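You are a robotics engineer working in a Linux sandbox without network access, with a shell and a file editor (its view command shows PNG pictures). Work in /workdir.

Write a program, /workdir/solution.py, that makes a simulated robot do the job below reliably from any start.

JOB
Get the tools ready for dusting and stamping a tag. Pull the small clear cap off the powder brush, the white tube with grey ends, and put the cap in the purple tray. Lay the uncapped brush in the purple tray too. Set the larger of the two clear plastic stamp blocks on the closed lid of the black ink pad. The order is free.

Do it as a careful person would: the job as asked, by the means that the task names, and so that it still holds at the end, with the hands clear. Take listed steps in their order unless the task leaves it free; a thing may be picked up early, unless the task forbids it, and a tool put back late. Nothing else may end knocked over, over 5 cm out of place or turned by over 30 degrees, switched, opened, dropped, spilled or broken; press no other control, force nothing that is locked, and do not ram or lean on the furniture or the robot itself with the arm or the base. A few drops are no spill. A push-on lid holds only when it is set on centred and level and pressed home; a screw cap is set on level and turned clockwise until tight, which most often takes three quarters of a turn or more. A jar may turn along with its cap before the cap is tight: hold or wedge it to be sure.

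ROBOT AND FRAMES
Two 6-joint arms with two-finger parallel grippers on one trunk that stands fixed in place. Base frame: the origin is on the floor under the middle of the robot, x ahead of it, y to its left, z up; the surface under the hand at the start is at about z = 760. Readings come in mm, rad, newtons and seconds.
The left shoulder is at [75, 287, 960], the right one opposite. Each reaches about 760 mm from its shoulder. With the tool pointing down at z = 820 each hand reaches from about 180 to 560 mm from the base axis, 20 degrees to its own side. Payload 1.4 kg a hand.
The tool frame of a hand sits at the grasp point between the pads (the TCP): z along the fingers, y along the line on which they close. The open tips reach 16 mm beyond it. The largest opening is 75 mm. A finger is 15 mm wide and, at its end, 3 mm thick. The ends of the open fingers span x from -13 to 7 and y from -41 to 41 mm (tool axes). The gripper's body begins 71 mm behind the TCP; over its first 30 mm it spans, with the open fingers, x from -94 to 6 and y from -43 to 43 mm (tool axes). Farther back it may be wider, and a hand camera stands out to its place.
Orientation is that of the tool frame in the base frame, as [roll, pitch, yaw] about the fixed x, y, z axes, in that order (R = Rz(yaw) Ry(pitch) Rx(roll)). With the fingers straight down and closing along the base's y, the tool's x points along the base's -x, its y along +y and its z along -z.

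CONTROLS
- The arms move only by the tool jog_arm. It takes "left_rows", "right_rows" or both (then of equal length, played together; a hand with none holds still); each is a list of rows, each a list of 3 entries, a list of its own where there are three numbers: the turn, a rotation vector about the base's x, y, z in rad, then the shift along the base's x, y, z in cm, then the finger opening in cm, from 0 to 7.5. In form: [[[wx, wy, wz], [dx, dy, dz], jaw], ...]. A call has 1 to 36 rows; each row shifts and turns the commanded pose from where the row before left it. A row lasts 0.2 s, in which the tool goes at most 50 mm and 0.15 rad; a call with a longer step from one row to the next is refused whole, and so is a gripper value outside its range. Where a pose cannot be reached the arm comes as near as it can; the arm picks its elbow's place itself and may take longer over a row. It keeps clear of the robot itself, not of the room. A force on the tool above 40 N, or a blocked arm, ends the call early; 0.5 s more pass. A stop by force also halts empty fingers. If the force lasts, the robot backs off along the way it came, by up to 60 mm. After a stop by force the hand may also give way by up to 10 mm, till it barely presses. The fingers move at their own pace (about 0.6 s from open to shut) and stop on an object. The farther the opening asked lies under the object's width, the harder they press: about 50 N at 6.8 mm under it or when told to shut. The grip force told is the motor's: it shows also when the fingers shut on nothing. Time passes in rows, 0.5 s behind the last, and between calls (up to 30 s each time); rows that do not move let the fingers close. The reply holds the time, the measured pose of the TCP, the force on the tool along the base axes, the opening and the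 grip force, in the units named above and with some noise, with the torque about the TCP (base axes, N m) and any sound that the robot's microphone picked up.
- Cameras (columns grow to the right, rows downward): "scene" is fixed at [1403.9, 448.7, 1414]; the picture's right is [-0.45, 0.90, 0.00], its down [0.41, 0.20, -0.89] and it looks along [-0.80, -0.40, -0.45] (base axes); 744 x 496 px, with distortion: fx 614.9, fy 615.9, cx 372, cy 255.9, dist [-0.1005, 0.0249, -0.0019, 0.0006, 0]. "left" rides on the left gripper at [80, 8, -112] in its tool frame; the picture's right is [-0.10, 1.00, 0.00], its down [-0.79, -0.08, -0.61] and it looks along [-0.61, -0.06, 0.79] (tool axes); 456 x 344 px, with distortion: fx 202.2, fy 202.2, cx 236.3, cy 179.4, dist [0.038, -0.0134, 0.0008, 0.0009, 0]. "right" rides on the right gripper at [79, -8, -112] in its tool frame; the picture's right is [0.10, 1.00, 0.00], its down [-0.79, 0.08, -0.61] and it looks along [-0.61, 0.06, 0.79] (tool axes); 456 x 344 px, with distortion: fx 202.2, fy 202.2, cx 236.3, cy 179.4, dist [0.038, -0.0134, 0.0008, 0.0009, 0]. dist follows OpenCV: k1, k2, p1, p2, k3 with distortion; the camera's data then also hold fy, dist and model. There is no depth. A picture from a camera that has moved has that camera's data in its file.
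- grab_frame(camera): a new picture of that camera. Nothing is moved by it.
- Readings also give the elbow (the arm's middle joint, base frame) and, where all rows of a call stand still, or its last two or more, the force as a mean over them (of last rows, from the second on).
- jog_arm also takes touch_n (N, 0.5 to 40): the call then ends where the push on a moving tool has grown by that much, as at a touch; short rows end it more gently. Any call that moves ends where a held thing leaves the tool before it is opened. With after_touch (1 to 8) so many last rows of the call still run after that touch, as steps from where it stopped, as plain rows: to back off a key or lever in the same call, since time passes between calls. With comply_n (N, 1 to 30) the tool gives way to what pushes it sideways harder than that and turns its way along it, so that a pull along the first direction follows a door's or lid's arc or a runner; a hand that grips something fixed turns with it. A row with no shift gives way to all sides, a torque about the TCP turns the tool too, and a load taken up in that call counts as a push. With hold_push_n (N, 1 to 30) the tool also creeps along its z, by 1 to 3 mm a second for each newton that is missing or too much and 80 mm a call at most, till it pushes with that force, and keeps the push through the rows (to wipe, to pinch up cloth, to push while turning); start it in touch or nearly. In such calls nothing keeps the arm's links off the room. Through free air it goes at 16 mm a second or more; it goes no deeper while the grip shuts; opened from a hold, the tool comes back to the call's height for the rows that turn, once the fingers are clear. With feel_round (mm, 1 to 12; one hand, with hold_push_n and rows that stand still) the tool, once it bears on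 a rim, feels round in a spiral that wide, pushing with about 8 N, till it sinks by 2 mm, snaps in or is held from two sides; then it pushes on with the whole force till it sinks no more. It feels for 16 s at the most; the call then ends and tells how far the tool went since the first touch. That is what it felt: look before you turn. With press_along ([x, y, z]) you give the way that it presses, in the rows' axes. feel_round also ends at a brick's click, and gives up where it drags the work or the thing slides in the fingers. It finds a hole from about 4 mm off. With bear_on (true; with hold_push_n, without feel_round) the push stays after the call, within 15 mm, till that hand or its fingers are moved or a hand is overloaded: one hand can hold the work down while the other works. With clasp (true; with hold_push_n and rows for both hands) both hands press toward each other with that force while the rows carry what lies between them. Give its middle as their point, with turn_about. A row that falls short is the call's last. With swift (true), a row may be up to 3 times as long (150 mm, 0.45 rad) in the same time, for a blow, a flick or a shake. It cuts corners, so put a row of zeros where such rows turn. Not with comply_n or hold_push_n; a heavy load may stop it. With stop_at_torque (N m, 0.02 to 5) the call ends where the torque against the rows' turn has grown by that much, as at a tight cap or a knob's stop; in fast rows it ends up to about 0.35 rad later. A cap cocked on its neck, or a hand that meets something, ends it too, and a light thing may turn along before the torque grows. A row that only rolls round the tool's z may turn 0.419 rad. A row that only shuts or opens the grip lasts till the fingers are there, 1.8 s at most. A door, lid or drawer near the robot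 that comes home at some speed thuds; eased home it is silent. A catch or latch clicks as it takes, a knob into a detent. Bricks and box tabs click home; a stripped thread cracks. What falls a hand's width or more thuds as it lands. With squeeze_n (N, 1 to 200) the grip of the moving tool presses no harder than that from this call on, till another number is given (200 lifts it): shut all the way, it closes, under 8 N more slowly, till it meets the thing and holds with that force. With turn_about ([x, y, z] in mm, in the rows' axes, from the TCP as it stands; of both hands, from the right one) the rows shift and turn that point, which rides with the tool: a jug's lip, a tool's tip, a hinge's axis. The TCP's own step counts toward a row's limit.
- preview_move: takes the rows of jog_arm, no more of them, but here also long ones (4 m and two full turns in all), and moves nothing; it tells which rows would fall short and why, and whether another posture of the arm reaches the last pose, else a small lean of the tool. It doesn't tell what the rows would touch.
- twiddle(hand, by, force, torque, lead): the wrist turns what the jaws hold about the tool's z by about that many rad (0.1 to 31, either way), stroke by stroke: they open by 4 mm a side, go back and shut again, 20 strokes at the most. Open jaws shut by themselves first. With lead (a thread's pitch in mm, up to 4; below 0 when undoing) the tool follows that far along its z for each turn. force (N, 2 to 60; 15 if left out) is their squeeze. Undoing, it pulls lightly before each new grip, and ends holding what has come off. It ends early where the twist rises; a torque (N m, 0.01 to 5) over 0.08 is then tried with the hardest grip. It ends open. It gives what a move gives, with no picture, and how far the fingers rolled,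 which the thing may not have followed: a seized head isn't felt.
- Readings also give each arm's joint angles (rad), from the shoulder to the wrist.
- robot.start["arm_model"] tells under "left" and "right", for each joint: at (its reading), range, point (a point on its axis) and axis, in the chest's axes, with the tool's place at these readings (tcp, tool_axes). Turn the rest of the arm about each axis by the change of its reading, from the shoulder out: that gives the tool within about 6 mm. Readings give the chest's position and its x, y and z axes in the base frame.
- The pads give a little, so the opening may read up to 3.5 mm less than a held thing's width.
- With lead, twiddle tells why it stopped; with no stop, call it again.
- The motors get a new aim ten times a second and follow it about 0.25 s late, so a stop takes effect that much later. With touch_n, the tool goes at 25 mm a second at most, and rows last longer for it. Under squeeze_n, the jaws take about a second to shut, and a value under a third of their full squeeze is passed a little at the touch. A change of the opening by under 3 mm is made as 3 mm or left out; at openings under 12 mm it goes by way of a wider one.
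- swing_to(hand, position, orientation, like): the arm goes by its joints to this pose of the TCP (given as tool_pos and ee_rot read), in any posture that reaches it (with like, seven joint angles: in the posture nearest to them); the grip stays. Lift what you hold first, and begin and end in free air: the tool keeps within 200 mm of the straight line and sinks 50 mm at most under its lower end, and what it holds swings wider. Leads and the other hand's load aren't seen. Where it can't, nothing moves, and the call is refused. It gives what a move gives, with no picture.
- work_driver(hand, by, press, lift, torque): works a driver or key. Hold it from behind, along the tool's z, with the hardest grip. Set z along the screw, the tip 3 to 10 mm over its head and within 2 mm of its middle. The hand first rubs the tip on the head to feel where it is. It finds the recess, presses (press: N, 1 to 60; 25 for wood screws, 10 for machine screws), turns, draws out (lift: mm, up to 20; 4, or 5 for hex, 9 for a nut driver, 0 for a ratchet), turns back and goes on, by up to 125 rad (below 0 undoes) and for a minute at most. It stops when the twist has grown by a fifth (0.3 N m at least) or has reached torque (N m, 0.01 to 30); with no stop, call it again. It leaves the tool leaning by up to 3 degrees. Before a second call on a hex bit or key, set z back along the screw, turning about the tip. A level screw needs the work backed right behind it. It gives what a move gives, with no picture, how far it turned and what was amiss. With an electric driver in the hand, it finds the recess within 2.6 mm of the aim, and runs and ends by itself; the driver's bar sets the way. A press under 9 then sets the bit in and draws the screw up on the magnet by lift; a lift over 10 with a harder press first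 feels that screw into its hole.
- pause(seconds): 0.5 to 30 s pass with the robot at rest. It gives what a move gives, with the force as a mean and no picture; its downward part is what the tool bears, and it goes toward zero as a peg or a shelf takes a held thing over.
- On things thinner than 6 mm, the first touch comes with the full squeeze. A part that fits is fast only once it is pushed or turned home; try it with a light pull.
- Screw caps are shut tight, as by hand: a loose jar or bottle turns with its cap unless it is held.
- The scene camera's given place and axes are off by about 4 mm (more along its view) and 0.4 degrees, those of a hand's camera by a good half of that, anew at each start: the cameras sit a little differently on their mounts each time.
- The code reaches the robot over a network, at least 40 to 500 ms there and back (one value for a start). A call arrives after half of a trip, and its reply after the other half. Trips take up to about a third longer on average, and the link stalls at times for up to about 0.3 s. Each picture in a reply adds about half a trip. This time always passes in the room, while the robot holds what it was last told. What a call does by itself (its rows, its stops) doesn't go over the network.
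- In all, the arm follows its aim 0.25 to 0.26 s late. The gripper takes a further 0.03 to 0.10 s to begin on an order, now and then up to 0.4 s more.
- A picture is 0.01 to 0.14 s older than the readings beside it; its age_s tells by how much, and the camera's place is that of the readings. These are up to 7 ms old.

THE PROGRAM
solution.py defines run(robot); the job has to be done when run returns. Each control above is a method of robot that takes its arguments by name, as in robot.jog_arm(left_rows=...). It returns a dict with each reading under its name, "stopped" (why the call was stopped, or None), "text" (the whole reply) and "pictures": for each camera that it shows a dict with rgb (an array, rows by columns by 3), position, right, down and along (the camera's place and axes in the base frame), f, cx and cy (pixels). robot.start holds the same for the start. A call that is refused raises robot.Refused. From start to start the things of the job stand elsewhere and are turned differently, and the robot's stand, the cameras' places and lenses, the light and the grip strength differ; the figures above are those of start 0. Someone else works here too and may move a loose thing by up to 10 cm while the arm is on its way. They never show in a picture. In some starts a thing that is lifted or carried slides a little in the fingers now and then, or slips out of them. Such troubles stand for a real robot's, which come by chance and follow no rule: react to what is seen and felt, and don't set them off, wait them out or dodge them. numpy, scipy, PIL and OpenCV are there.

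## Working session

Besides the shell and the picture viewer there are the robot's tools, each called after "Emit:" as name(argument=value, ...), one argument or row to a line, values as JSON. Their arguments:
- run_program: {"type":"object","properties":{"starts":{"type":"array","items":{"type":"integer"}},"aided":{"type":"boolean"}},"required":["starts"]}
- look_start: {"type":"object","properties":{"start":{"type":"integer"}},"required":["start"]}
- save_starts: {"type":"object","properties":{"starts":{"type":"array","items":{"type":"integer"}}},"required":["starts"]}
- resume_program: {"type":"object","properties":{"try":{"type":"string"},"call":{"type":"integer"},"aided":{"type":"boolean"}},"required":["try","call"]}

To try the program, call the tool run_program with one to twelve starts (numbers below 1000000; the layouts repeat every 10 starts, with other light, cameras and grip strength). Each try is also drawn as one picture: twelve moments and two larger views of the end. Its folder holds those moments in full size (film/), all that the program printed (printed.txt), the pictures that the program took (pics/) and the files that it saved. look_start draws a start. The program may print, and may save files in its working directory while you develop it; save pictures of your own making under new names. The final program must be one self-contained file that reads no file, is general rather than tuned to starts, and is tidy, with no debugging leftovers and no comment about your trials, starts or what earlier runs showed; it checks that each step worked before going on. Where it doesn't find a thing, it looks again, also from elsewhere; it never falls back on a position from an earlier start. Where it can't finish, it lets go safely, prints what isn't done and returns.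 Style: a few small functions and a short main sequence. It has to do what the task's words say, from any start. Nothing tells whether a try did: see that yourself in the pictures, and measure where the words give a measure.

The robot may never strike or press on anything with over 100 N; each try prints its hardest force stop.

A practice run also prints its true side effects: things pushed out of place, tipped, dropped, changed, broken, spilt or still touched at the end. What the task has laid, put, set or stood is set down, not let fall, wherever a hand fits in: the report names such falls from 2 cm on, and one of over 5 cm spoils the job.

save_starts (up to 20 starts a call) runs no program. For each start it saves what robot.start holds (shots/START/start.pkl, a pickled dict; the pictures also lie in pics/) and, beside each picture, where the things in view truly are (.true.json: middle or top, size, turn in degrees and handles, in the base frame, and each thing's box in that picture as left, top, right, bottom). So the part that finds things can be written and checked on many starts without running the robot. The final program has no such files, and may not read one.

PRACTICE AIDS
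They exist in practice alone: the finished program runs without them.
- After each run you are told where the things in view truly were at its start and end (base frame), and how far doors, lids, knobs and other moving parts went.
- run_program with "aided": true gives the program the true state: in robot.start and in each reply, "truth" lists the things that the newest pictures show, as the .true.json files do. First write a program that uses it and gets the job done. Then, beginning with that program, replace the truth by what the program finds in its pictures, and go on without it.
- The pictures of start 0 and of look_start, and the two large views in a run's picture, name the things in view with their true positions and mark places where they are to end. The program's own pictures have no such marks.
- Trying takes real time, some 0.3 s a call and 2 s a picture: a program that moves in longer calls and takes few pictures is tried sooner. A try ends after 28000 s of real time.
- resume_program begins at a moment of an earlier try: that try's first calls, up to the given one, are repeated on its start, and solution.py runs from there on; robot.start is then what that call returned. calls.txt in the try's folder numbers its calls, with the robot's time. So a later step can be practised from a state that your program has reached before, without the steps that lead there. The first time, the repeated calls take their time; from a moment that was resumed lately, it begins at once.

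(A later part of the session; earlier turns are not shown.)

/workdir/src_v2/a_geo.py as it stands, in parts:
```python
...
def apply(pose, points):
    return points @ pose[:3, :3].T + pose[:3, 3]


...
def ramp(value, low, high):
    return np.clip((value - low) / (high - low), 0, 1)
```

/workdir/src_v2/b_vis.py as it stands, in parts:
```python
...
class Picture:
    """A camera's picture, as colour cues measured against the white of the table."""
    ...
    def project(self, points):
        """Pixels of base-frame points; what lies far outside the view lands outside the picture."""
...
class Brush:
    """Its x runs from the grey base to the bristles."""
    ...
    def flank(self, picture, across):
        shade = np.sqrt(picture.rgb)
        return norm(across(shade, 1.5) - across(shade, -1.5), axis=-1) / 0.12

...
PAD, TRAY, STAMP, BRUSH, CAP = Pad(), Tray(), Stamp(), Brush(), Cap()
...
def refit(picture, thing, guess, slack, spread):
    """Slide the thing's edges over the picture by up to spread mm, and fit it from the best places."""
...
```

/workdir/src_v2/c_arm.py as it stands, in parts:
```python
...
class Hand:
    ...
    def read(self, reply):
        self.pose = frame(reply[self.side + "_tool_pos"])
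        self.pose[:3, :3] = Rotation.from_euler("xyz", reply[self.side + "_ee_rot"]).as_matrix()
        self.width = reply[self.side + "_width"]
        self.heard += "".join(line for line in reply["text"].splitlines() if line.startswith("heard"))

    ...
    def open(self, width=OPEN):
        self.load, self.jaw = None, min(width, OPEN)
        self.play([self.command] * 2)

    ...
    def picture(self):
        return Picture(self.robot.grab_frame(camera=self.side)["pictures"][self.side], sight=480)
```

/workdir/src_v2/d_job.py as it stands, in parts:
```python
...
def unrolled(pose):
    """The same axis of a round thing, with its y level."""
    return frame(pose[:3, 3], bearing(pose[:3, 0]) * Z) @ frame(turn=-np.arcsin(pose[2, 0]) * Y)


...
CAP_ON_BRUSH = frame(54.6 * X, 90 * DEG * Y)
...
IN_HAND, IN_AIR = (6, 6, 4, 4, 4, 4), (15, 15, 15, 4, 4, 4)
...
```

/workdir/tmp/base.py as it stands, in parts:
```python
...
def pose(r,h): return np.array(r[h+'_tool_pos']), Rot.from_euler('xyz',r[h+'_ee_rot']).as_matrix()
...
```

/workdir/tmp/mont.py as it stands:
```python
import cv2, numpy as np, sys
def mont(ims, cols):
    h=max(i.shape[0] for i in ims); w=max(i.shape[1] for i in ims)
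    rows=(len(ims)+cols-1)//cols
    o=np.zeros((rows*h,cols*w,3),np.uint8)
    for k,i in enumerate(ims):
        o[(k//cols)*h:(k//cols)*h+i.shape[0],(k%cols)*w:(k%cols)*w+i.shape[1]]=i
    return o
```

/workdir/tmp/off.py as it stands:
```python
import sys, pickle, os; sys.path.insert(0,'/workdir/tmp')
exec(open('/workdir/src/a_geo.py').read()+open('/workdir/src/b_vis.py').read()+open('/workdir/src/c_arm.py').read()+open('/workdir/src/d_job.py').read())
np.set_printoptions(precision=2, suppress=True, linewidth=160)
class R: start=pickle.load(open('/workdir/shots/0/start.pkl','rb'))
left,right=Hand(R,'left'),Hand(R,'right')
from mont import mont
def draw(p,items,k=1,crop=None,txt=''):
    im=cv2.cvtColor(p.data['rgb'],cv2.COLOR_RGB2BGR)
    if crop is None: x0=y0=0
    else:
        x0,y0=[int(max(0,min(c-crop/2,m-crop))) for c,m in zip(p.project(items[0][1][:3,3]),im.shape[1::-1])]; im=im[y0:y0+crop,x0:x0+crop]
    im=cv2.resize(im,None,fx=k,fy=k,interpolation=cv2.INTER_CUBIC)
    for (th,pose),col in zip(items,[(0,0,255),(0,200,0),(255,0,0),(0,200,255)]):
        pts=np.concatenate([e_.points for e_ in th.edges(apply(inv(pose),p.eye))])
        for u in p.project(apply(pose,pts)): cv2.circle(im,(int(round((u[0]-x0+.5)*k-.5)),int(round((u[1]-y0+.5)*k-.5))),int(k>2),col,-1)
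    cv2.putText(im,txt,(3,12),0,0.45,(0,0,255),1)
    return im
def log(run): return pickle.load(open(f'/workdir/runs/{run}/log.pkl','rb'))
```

```bash
cd /workdir && sed -n '/uncap\|refit left/,$p' runs/011_start18/notes.txt | grep "left" | head -24 | cut -c1-150; echo; grep -n "search left brush\|STOP\|grip left" runs/011_start12/notes.txt | cut -c1-140; rm -f tmp/m0.png; python tmp/show.py 011_start18 "[14,15,16,17,20,21,22,23]" 4 m0 0.8
```

```text
[63 t86 p14] refit left brush 0.68 [-4.7 25.1 17.4] 6 deg
[68 t90 p15] refit left brush 0.68 [ 2.4 -3.6  0.2] 0 deg
[71 t92 p16] refit left brush 0.66 [-0.1 -4.6  0.6] 1 deg
[73 t94 p17] refit left brush 0.71 [  3.6 -13.9   0.6] 4 deg
[79 t101 p18] SETBACK the left hand missed the cap uncap/_grip2/grip
[79 t101 p18] grip left cap 0.0
[91 t114 p20] refit left brush 0.92 [ 8.  -3.  22.4] 3 deg
[95 t117 p21] refit left brush 0.65 [-7.3 17.2  2.1] 5 deg
[98 t119 p22] refit left brush 0.71 [ 2.6 -7.  -2.5] 1 deg
[101 t121 p23] refit left brush 0.68 [-2.7  1.8 -0.1] 2 deg
[106 t128 p24] SETBACK the left hand missed the cap uncap/_grip2/grip
[106 t128 p24] grip left cap 0.0
[118 t141 p26] refit left brush 0.70 [-4.4 30.7 20.6] 7 deg
[123 t145 p27] refit left brush 0.75 [ 1.4 -1.7 -2.3] 1 deg
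[126 t147 p28] refit left brush 0.68 [ 1.3 -8.1 -1.2] 1 deg
[130 t150 p29] refit left brush 0.60 [ 1.3 -6.5 -0.1] 3 deg
[135 t157 p30] SETBACK the left hand missed the cap uncap/_grip2/grip
[135 t157 p30] grip left cap 0.0
[147 t169 p32] refit left brush 0.70 [ 2.3 20.1 20.3] 4 deg
[150 t172 p33] refit left brush 0.74 [ 1.1 -4.5  1.5] 1 deg
[152 t174 p34] refit left brush 0.75 [  4.1 -18.7   0.3] 4 deg
[156 t176 p35] refit left brush 0.82 [ 1.8 -4.5  0.8] 1 deg
[160 t182 p36] grip left cap 19.3
[164 t192 p37] search left tray [525. 162. 773.] 0.64 [12.8  5.4 -0.9]

23:[80 t116 p18] grip left cap 20.4
30:[119 t187 p23] search left brush [441. -28. 765.] 0.77 [  0.7  -2.3 -11.4]
31:[121 t189 p24] search left brush [442. -28. 767.] 0.55 [ 0.1 -0.2  2.7]
32:[123 t193 p25] search left brush [440. -26. 765.] 0.51 [-1.3  2.6 -2.6]
33:[130 t204 p26] STOP jog_arm stopped in row 1 (left hand): the force on the tool passed its limit at 40 N (the readings are from after the
35:[130 t204 p26] grip left brush 60.0
36:[139 t216 p27] search left brush None 0.00 
38:[143 t230 p29] search left brush [442. -28. 766.] 0.80 [ -7.   -0.9 -10.5]
39:[145 t232 p30] search left brush [443. -27. 767.] 0.58 [0.8 0.2 2. ]
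40:[147 t236 p31] search left brush [440. -21. 771.] 0.50 [-2.8  5.9  3.8]
41:[155 t248 p32] grip left brush 31.2
50
```

View /workdir/tmp/m0.png

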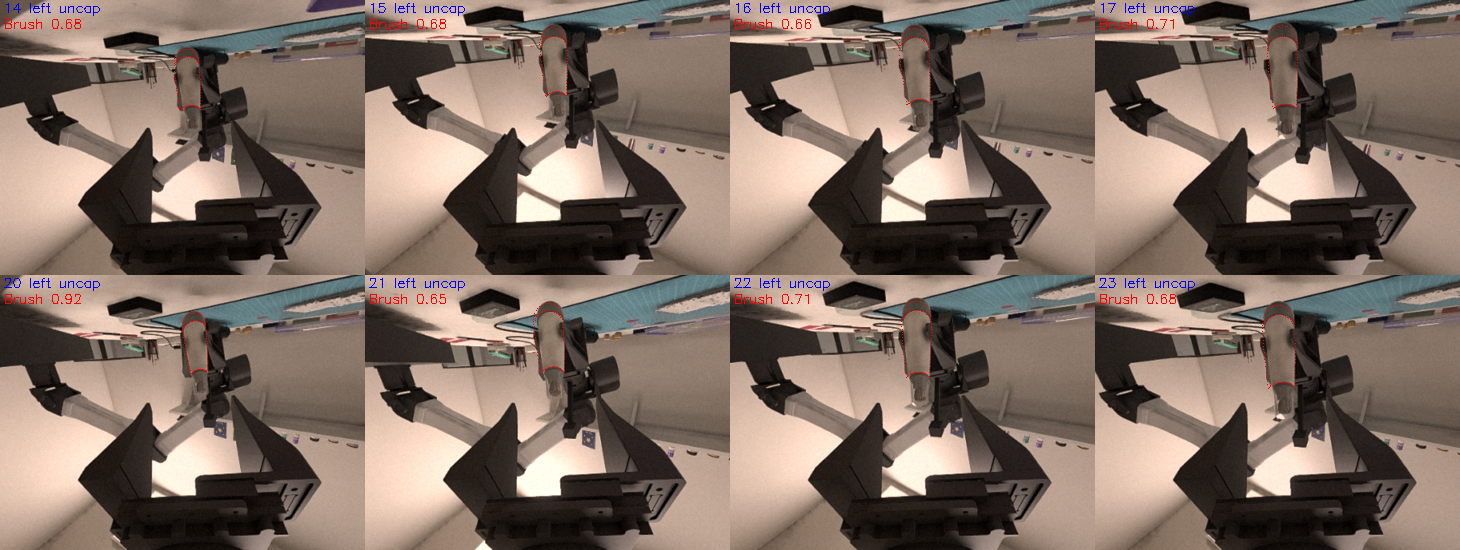

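```bash
cd /workdir && cat > tmp/a.py <<'E'
exec(open('/workdir/tmp/off.py').read())
ims=[]
for run,idx in (('011_start18',(20,23,35)),('011_start13',None),('011_start14',None)):
    L=log(run)
    if idx is None: idx=[i for i,e in enumerate(L) if e['tag']=='uncap' and e['cam']=='left'][-1:]
    for i in idx:
        e=L[i]; p=Picture(e['data']); pose=e['result'][0][2]
        ims.append(draw(p,[(BRUSH,pose)],2,170,f'{run} {i}'))
L=log('011_start12')
for i in (22,23,24,25,31):
    e=L[i]; p=Picture(e['data']); pose=e['result'][0][2]
    ims.append(draw(p,[(BRUSH,pose)],2,170,f'12: {i} z{pose[2,3]:.0f} tilt{np.degrees(np.arcsin(pose[2,0])):.0f}'))
cv2.imwrite('tmp/m0.png',mont(ims,5))
E
rm -f tmp/m0.png; python tmp/a.py; sed -n 28,36p runs/011_start12/notes.txt | cut -c1-600
```

```text
[100 t147 p22] refit right brush 0.72 [-1.   1.   3.3] 2 deg
[111 t169 p22] touch right [(7.5, 1.5), (7.9, -1.4), (1.7, 1.0), (2.7, -0.5), (0.7, 0.8), (-3.6, -0.4), (-4.4, 2.5), (-4.9, 4.3)] lag 12.6 [ 0.7 -0.9 -4.9]
[119 t187 p23] search left brush [441. -28. 765.] 0.77 [  0.7  -2.3 -11.4]
[121 t189 p24] search left brush [442. -28. 767.] 0.55 [ 0.1 -0.2  2.7]
[123 t193 p25] search left brush [440. -26. 765.] 0.51 [-1.3  2.6 -2.6]
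[130 t204 p26] STOP jog_arm stopped in row 1 (left hand): the force on the tool passed its limit at 40 N (the readings are from after the stop); the commanded pose is now the measured one stow_brush/take_brush/pick/_grip2/grip {'left': ([428.1, -11.9, 783.5], [-2.835, 0.344, 2.552], 60.0), 'right': ([270.8, -378.0, 951.6], [-3.141, 0.005, -3.138], 74.6)}
[130 t204 p26] SETBACK the left hand stopped in row 1 (left hand): the force on the tool passed its limit at 40 N (the readings are from after the stop); the commanded pose is now the measured one stow_brush/take_brush/pick/_grip2/grip
[130 t204 p26] grip left brush 60.0
[139 t216 p27] search left brush None 0.00 
```

View /workdir/tmp/m0.png

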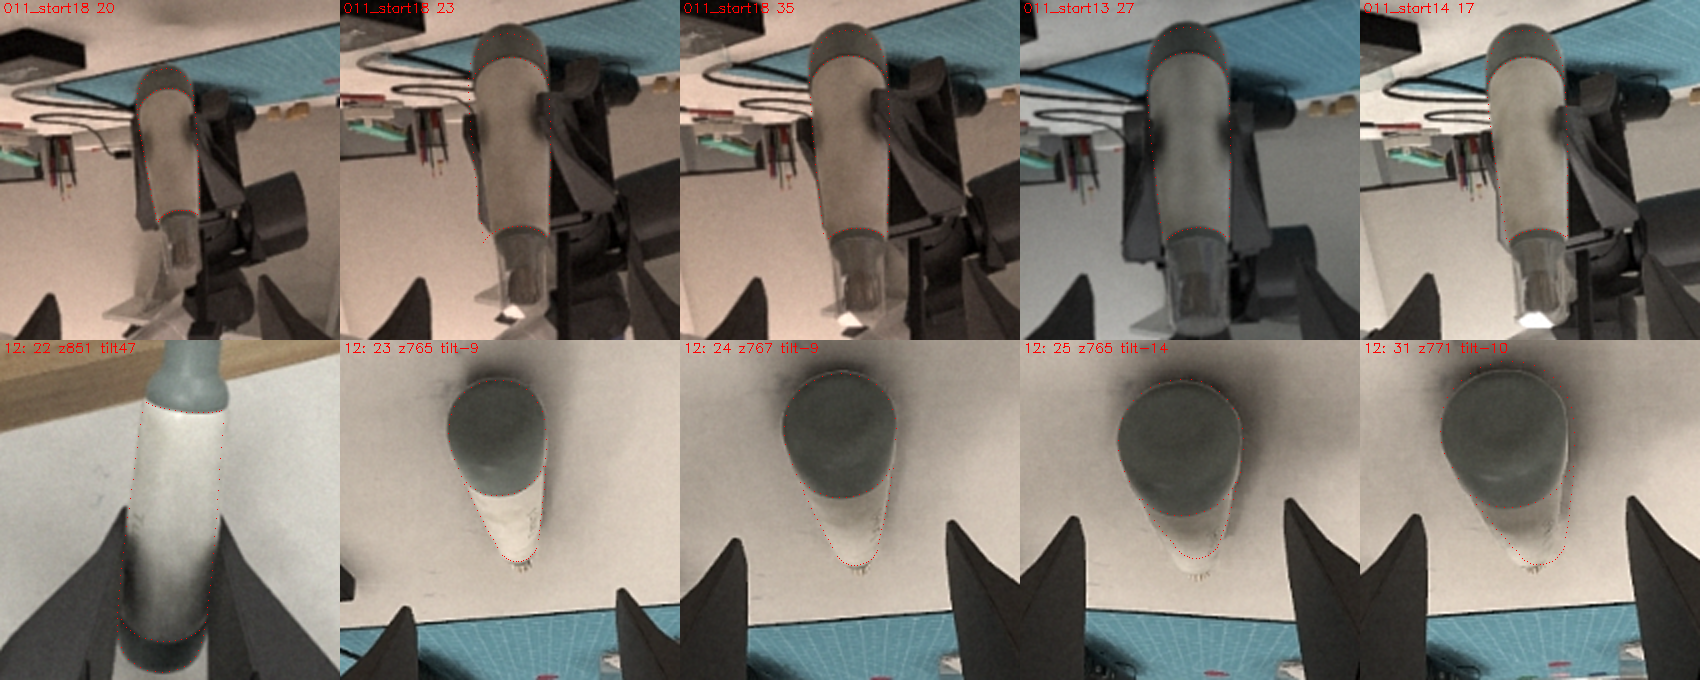

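```bash
cd /workdir && cat > tmp/a.py <<'E'
exec(open('/workdir/tmp/off.py').read())
ims=[]
for s in (12,13,14,15,16,18):
    L=log(f'011_start{s}')
    for tag in ('stow_cap','stow_brush'):
        e=[e for e in L if e['tag']==tag][-1]
        im=cv2.cvtColor(e['data']['rgb'],cv2.COLOR_RGB2BGR)[10:230,90:380]
        ims.append(cv2.resize(im,None,fx=1.3,fy=1.3,interpolation=cv2.INTER_CUBIC))
cv2.imwrite('tmp/m0.png',mont(ims,4))
E
rm -f tmp/m0.png; python tmp/a.py; ls runs/009_start0/pics runs/010_start1/pics | tr '\n' ' '; grep -n "def run" -A40 runs/010_start1/solution.py | tail -42
```

```text
runs/009_start0/pics: 117_scene.json 117_scene.png 119_left.json 119_left.png 122_left.json 122_left.png 124_left.json 124_left.png 126_left.json 126_left.png 128_left.json 128_left.png 131_left.json 131_left.png 134_left.json 134_left.png 136_left.json 136_left.png  runs/010_start1/pics: 150_scene.json 150_scene.png 152_left.json 152_left.png 154_left.json 154_left.png 157_left.json 157_left.png 159_left.json 159_left.png 161_left.json 161_left.png 163_left.json 163_left.png 167_left.json 167_left.png 169_left.json 169_left.png 807-    r = _search(picture, thing, slack, expected)
808-    sup = [f[3] for f in picture.entry["fits"] if f[2] is r]
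809-    picture.entry["result"].append((type(thing).__name__, expected, r, sup[0] if sup else 0))
810-    note("search", picture.entry["cam"], thing.name, None if r is None else r[:3, 3].round(0), "%.2f" % (sup[0] if sup else 0), "" if r is None or expected is None else difference(expected, r)[0].round(1))
811-    return r
812-def refit(picture, thing, guess, slack, spread):
813-    s = _refit(picture, thing, guess, slack, spread)
814-    if slack not in (FROM_HAND, FROM_AFAR):
815-        picture.entry["result"].append((type(thing).__name__, guess, s.pose, s.support))
816-        note("refit", picture.entry["cam"], thing.name, "%.2f" % s.support, difference(guess, s.pose)[0].round(1), "%.0f deg" % np.degrees(np.arccos(min(1, guess[:3, 0] @ s.pose[:3, 0]))))
817-    return s
818-_td, _grip, _sb = Hand.touch_down, Hand.grip, Setback.__init__
819-def _td2(self, goal, doubt):
820-    LAST["zs"] = []; _td(self, goal, doubt); note("touch", self.side, [(round(z[self.side][0] - goal[2, 3], 1), z[self.side][1]) for z in LAST.pop("zs")], "lag %.1f" % (self.pose[2, 3] - self.command[2, 3]), difference(goal, self.pose)[0].round(1))
821-def _grip2(self, thing, pose):
822-    self.picture()
823-    try: _grip(self, thing, pose)
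--
843:def run(robot):
844-    np.set_printoptions(precision=2, suppress=True, linewidth=160, legacy="1.25")
845-    try: _run(Spy(robot))
846-    finally:
847-        pickle.dump(LOG, open("log.pkl", "wb")); open("notes.txt", "w").write("\n".join(NOTES) + "\n")
848-def _run(robot):
849-    b = Bench(robot); left, right = b.hands
850-    left.jaw = right.jaw = 0.0
851-    left.open()
852-    robot.pause(seconds=3)
853-    right.load = BRUSH
854-    left.withdraw(); left.park()
855-    right.travel(nudged(right.pose, (-20, -120, 40)))
856-    b.overview()
857-    cap = [t for t in LAST["truth"] if t["name"] == "brush cap"]
858-    print(cap)
859-    c = np.array(cap[0]["centre"]) if cap else np.array([400, 0, 760.])
860-    for k in range(4):
861-        b.look_over(left, c + np.r_[b.chance.uniform(-60, 60, 2), 0])
862-    for pitch in (10, 30):
863-        tool = easiest(left, spun([frame(c)], Z, range(0, 360, 15)), pinch((0, 0, 0), pitch))[1]
864-        left.travel(raised(tool, 75)); left.picture()
865-        left.move(raised(tool, 35)); left.picture()
866-        left.move(raised(tool, 75))
```

View /workdir/tmp/m0.png

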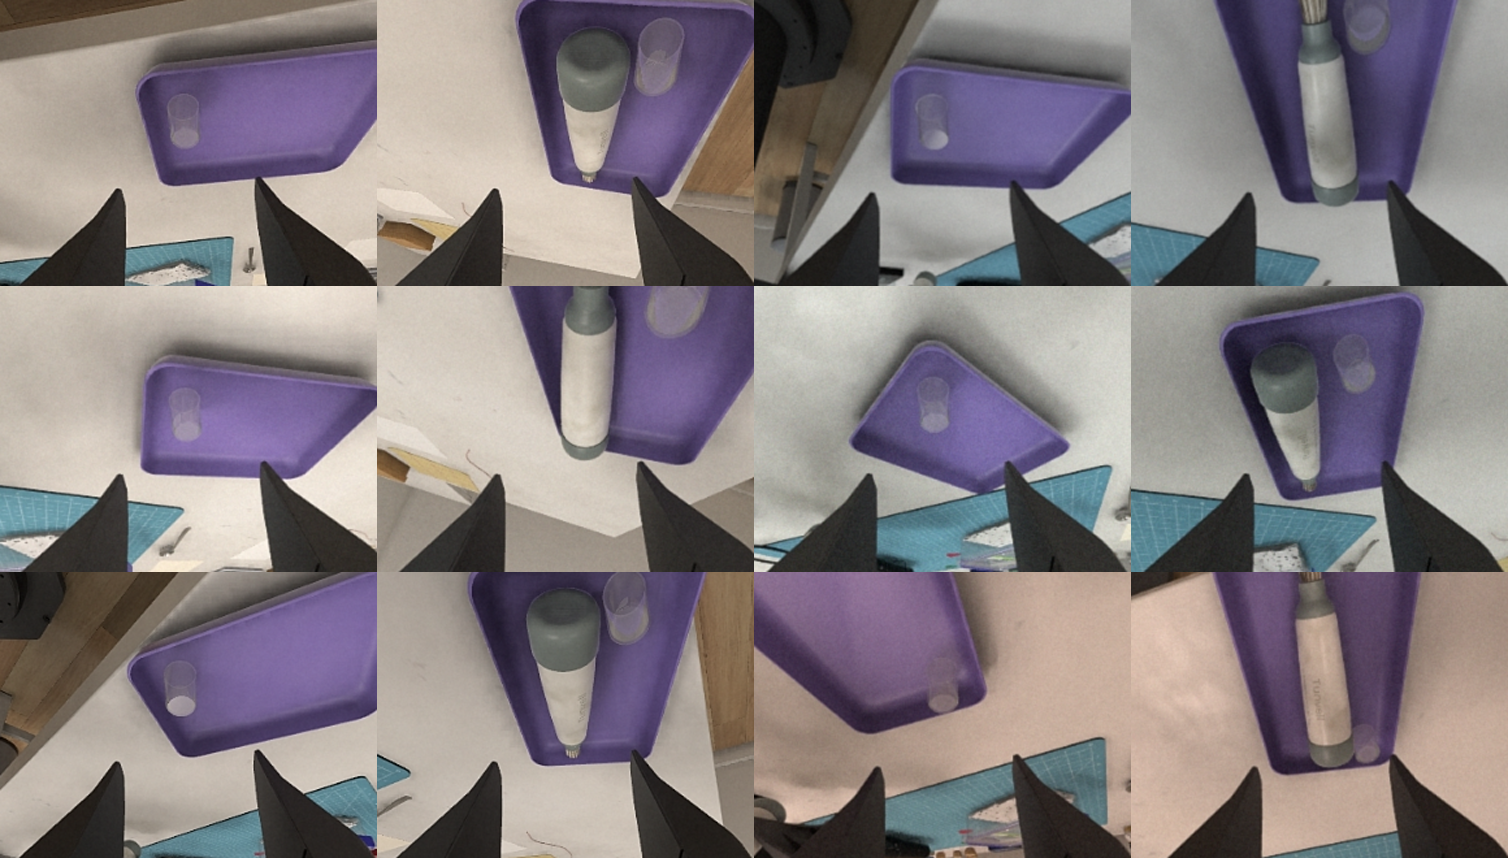

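```bash
cd /workdir && cat > tmp/a.py <<'E'
exec(open('/workdir/tmp/off.py').read())
import glob
class B2(Brush):
    def edges(self, eye):
        E=Brush.edges(self,eye)
        return [e._replace(contrast=self.tube) if (e.contrast==self.flank and e.points[:,0].max()>-40) else e for e in E]
    def tube(self, picture, across):
        return np.minimum(self.flank(picture, across),1.5) * ramp(across(picture.light, -2), 0.25, 0.45)
B=B2()
for d in sorted(glob.glob('runs/011_*')+glob.glob('runs/008_*')):
    L=log(d.split('/')[1]); seq=[e for e in L if e['tag']=='uncap' and e['cam']=='left']
    out=[]
    for k,e in enumerate(seq):
        p=Picture(e['data'],480)
        if k%4==0: g=e['result'][0][1]; out.append('|')
        s=refit(p,B,g,IN_AIR,(50,16,10,6)[k%4]); 
        tip=lambda P:(P@CAP_ON_BRUSH)[:3,3]
        out.append(f"{s.support:.2f}({e['result'][0][3]:.2f}) d{norm(tip(s.pose)-tip(g)):.0f} o{norm(tip(s.pose)-tip(e['result'][0][2])):.0f}"); g=unrolled(s.pose)
    print(d[5:],'  '.join(out))
E
OMP_NUM_THREADS=1 python tmp/a.py
```

```text
008_start0 |  0.91(0.89) d45 o9  0.80(0.80) d7 o8  0.86(0.89) d10 o18  0.83(0.87) d3 o16
008_start1 |  0.72(0.61) d23 o14  0.82(0.80) d7 o17  0.87(0.83) d3 o19  0.88(0.86) d2 o19
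008_start2 |  0.52(0.51) d63 o20  0.63(0.44) d25 o38  0.59(0.43) d19 o138  0.55(0.37) d17 o172  |  0.49(0.39) d29 o5
011_start11 |  0.86(0.69) d24 o42  0.87(0.85) d21 o24  0.92(0.85) d5 o22  0.90(0.83) d3 o18
011_start12 |  0.83(0.91) d14 o2  0.84(0.84) d20 o15  0.86(0.79) d3 o21  0.83(0.79) d3 o20
011_start13 |  0.87(0.95) d9 o9  0.88(0.85) d22 o13  0.87(0.84) d4 o16  0.88(0.82) d3 o16
011_start14 |  0.91(0.87) d27 o8  0.88(0.68) d11 o42  0.80(0.79) d15 o14  0.80(0.79) d10 o13
011_start15 |  0.82(0.75) d14 o2  0.82(0.68) d18 o19  0.82(0.78) d9 o12  0.83(0.75) d5 o10
011_start16 |  0.93(0.84) d24 o15  0.92(0.88) d7 o16  0.86(0.86) d4 o20  0.88(0.87) d5 o16
011_start17 
011_start18 |  0.85(0.68) d26 o42  0.85(0.68) d11 o48  0.85(0.66) d2 o42  0.83(0.71) d10 o36  |  0.89(0.92) d29 o4  0.88(0.65) d20 o45  0.85(0.71) d2 o38  0.81(0.68) d2 o41  |  0.90(0.70) d28 o52  0.86(0.75) d2 o53  0.87(0.68) d5 o50  0.88(0.60) d7 o49  |  0.84(0.70) d27 o28  0.82(0.74) d6 o28  0.85(0.75) d12 o17  0.80(0.82) d5 o16
```

```bash
cd /workdir && sed -i 's/return np.minimum(self.flank(picture, across),1.5) \* ramp(across(picture.light, -2), 0.25, 0.45)/return self.flank(picture, across) * ramp(across(picture.light, -float(sys.argv[1])), float(sys.argv[2]), float(sys.argv[3]))/' tmp/a.py && (OMP_NUM_THREADS=1 python tmp/a.py 2.5 0.2 0.33 > tmp/o1 & OMP_NUM_THREADS=1 python tmp/a.py 3 0.28 0.4 > tmp/o2; wait; cat tmp/o1 tmp/o2); python - <<'E'
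exec(open('/workdir/tmp/off.py').read())
for run,i in (('011_start18',23),('011_start13',27),('011_start14',17),('008_start1',17)):
    e=log(run)[i]; p=Picture(e['data'],480); P=e['result'][0][2] if e['result'] else None
    if P is None: continue
    for a in (-35,15):
        u=p.project(apply(P,np.array([a,0,0.]))).astype(int); print(run,a,(p.light[u[1],u[0]-26:u[0]+26]*100).astype(int).tolist())
E
```

```text
008_start0 |  0.90(0.89) d39 o1  0.78(0.80) d6 o1  0.85(0.89) d2 o2  0.81(0.87) d3 o0
008_start1 |  0.74(0.61) d18 o1  0.80(0.80) d3 o1  0.81(0.83) d3 o1  0.81(0.86) d2 o1
008_start2 |  0.55(0.51) d42 o9  0.53(0.44) d27 o16  0.47(0.43) d21 o120  0.47(0.37) d22 o128  |  0.49(0.39) d26 o0
011_start11 |  0.90(0.69) d23 o42  0.86(0.85) d3 o6  0.82(0.85) d3 o2  0.83(0.83) d2 o0
011_start12 |  0.88(0.91) d15 o2  0.83(0.84) d8 o4  0.77(0.79) d7 o2  0.78(0.79) d2 o2
011_start13 |  0.92(0.95) d16 o1  0.86(0.85) d3 o0  0.81(0.84) d2 o1  0.80(0.82) d2 o1
011_start14 |  0.86(0.87) d20 o1  0.82(0.68) d6 o27  0.75(0.79) d9 o4  0.77(0.79) d6 o2
011_start15 |  0.78(0.75) d10 o5  0.81(0.68) d5 o10  0.80(0.78) d6 o0  0.79(0.75) d6 o0
011_start16 |  0.88(0.84) d13 o2  0.85(0.88) d3 o0  0.86(0.86) d2 o0  0.82(0.87) d1 o1
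011_start17 
011_start18 |  0.86(0.68) d22 o34  0.76(0.68) d1 o31  0.80(0.66) d4 o31  0.75(0.71) d1 o15  |  0.92(0.92) d27 o1  0.84(0.65) d5 o28  0.72(0.71) d4 o17  0.77(0.68) d1 o22  |  0.93(0.70) d23 o42  0.83(0.75) d0 o40  0.82(0.68) d3 o35  0.78(0.60) d2 o30  |  0.73(0.70) d26 o5  0.74(0.74) d8 o7  0.73(0.75) d14 o0  0.79(0.82) d7 o1
008_start0 |  0.89(0.89) d38 o2  0.81(0.80) d4 o2  0.84(0.89) d3 o1  0.81(0.87) d1 o0
008_start1 |  0.74(0.61) d18 o1  0.81(0.80) d3 o1  0.82(0.83) d2 o1  0.81(0.86) d3 o1
008_start2 |  0.55(0.51) d42 o9  0.53(0.44) d27 o16  0.45(0.43) d26 o81  0.42(0.37) d11 o103  |  0.49(0.39) d28 o39
011_start11 |  0.89(0.69) d23 o40  0.84(0.85) d6 o8  0.82(0.85) d1 o1  0.81(0.83) d2 o0
011_start12 |  0.86(0.91) d16 o3  0.81(0.84) d6 o3  0.77(0.79) d5 o2  0.77(0.79) d3 o1
011_start13 |  0.90(0.95) d15 o1  0.82(0.85) d4 o2  0.80(0.84) d2 o1  0.80(0.82) d2 o1
011_start14 |  0.91(0.87) d19 o2  0.86(0.68) d9 o29  0.78(0.79) d13 o3  0.75(0.79) d5 o4
011_start15 |  0.77(0.75) d11 o5  0.78(0.68) d5 o9  0.79(0.78) d9 o2  0.74(0.75) d4 o0
011_start16 |  0.89(0.84) d13 o3  0.85(0.88) d3 o0  0.83(0.86) d1 o1  0.79(0.87) d2 o1
011_start17 
011_start18 |  0.88(0.68) d23 o36  0.80(0.68) d2 o34  0.76(0.66) d3 o32  0.74(0.71) d1 o16  |  0.91(0.92) d27 o0  0.84(0.65) d7 o28  0.74(0.71) d8 o14  0.76(0.68) d5 o23  |  0.91(0.70) d23 o41  0.83(0.75) d1 o40  0.78(0.68) d5 o37  0.77(0.60) d3 o32  |  0.71(0.70) d25 o7  0.74(0.74) d8 o10  0.73(0.75) d14 o2  0.79(0.82) d5 o1
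011_start18 -35 [64, 65, 65, 65, 65, 64, 54, 42, 43, 52, 53, 50, 46, 45, 47, 50, 53, 56, 57, 57, 57, 56, 56, 56, 56, 55, 55, 54, 54, 54, 54, 53, 52, 50, 47, 42, 37, 32, 28, 25, 20, 17, 16, 18, 21, 23, 23, 24, 24, 26, 26, 25]
011_start18 15 [76, 76, 76, 76, 76, 76, 77, 76, 67, 44, 36, 39, 43, 49, 52, 53, 52, 52, 52, 52, 52, 52, 52, 52, 52, 53, 53, 53, 53, 53, 55, 55, 56, 57, 59, 60, 60, 61, 62, 63, 63, 65, 67, 65, 46, 21, 8, 6, 7, 7, 8, 7]
011_start13 -35 [64, 59, 51, 39, 26, 22, 32, 46, 53, 53, 52, 52, 52, 52, 53, 54, 57, 58, 59, 58, 58, 58, 58, 58, 57, 57, 58, 58, 59, 60, 62, 62, 63, 64, 65, 66, 67, 67, 67, 66, 65, 63, 63, 63, 62, 57, 43, 27, 20, 20, 21, 22]
011_start13 15 [26, 33, 36, 36, 34, 33, 31, 33, 41, 50, 54, 53, 54, 56, 59, 60, 61, 61, 60, 60, 59, 59, 58, 59, 59, 60, 60, 60, 61, 62, 64, 65, 66, 66, 68, 68, 68, 69, 69, 69, 70, 71, 73, 71, 60, 41, 32, 33, 33, 33, 32, 33]
011_start14 -35 [76, 78, 81, 82, 82, 84, 84, 77, 66, 62, 62, 61, 60, 59, 58, 58, 59, 60, 61, 61, 61, 62, 62, 62, 61, 62, 62, 63, 64, 64, 64, 64, 63, 62, 60, 57, 55, 54, 53, 51, 45, 35, 25, 21, 23, 27, 29, 30, 31, 31, 30, 29]
011_start14 15 [72, 72, 73, 74, 74, 74, 74, 68, 51, 47, 55, 57, 56, 56, 56, 56, 56, 57, 57, 57, 57, 58, 59, 59, 58, 58, 58, 59, 60, 60, 61, 62, 64, 65, 67, 68, 68, 67, 67, 68, 68, 69, 68, 51, 24, 10, 9, 9, 8, 8, 8, 8]
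```

```bash
cd /workdir && python - <<'E'
import re
s=open('tmp/a.py').read()
s=re.sub(r"return self.flank\(picture, across\) \*.*","return (across(picture.log_light, -1.5) - across(picture.log_light, 1.5)) / 0.25 if sys.argv[1]=='a' else (np.sqrt(across(picture.light, -1.5)) - np.sqrt(across(picture.light, 1.5))) / 0.07",s)
open('tmp/a.py','w').write(s)
E
(OMP_NUM_THREADS=1 python tmp/a.py a > tmp/o1 & OMP_NUM_THREADS=1 python tmp/a.py b > tmp/o2; wait; cat tmp/o1 tmp/o2)
```

```text
008_start0 |  0.89(0.89) d38 o3  0.81(0.80) d4 o2  0.85(0.89) d6 o3  0.82(0.87) d1 o3
008_start1 |  0.71(0.61) d18 o1  0.81(0.80) d3 o2  0.75(0.83) d3 o1  0.78(0.86) d4 o3
008_start2 |  0.49(0.51) d38 o16  0.47(0.44) d29 o15  0.37(0.43) d32 o132  0.29(0.37) d6 o155  |  0.52(0.39) d25 o35
011_start11 |  0.87(0.69) d23 o37  0.90(0.85) d3 o2  0.85(0.85) d6 o1  0.83(0.83) d2 o0
011_start12 |  0.89(0.91) d17 o4  0.82(0.84) d4 o2  0.76(0.79) d7 o1  0.80(0.79) d2 o0
011_start13 |  0.93(0.95) d14 o3  0.85(0.85) d4 o0  0.83(0.84) d2 o2  0.85(0.82) d1 o1
011_start14 |  0.86(0.87) d18 o3  0.79(0.68) d6 o25  0.77(0.79) d2 o9  0.73(0.79) d3 o0
011_start15 |  0.84(0.75) d5 o17  0.83(0.68) d5 o21  0.78(0.78) d3 o7  0.73(0.75) d1 o1
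011_start16 |  0.89(0.84) d13 o3  0.86(0.88) d4 o2  0.89(0.86) d2 o1  0.83(0.87) d2 o0
011_start17 
011_start18 |  0.88(0.68) d21 o33  0.79(0.68) d4 o33  0.78(0.66) d2 o31  0.75(0.71) d2 o16  |  0.93(0.92) d26 o2  0.84(0.65) d5 o25  0.82(0.71) d1 o18  0.79(0.68) d2 o23  |  0.92(0.70) d23 o42  0.82(0.75) d1 o40  0.80(0.68) d3 o36  0.75(0.60) d1 o29  |  0.85(0.70) d27 o29  0.82(0.74) d8 o31  0.74(0.75) d6 o16  0.72(0.82) d5 o5
008_start0 |  0.88(0.89) d39 o1  0.81(0.80) d4 o1  0.84(0.89) d4 o2  0.82(0.87) d2 o0
008_start1 |  0.74(0.61) d18 o0  0.82(0.80) d3 o2  0.78(0.83) d2 o2  0.78(0.86) d5 o1
008_start2 |  0.48(0.51) d41 o10  0.48(0.44) d23 o10  0.44(0.43) d18 o112  0.40(0.37) d9 o133  |  0.51(0.39) d25 o36
011_start11 |  0.90(0.69) d23 o41  0.90(0.85) d3 o6  0.84(0.85) d2 o1  0.82(0.83) d2 o1
011_start12 |  0.90(0.91) d14 o0  0.82(0.84) d8 o2  0.79(0.79) d5 o1  0.82(0.79) d3 o0
011_start13 |  0.93(0.95) d16 o1  0.86(0.85) d3 o0  0.82(0.84) d2 o1  0.83(0.82) d1 o2
011_start14 |  0.87(0.87) d20 o1  0.79(0.68) d5 o27  0.78(0.79) d2 o11  0.75(0.79) d2 o0
011_start15 |  0.85(0.75) d6 o18  0.89(0.68) d4 o22  0.75(0.78) d2 o7  0.74(0.75) d1 o2
011_start16 |  0.88(0.84) d14 o4  0.86(0.88) d3 o2  0.87(0.86) d1 o1  0.84(0.87) d1 o1
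011_start17 
011_start18 |  0.90(0.68) d22 o35  0.79(0.68) d3 o33  0.78(0.66) d4 o33  0.75(0.71) d2 o18  |  0.93(0.92) d27 o0  0.83(0.65) d7 o28  0.82(0.71) d2 o19  0.80(0.68) d2 o24  |  0.94(0.70) d24 o43  0.83(0.75) d1 o42  0.83(0.68) d5 o38  0.75(0.60) d1 o32  |  0.85(0.70) d28 o32  0.84(0.74) d5 o32  0.77(0.75) d7 o17  0.73(0.82) d3 o8
```

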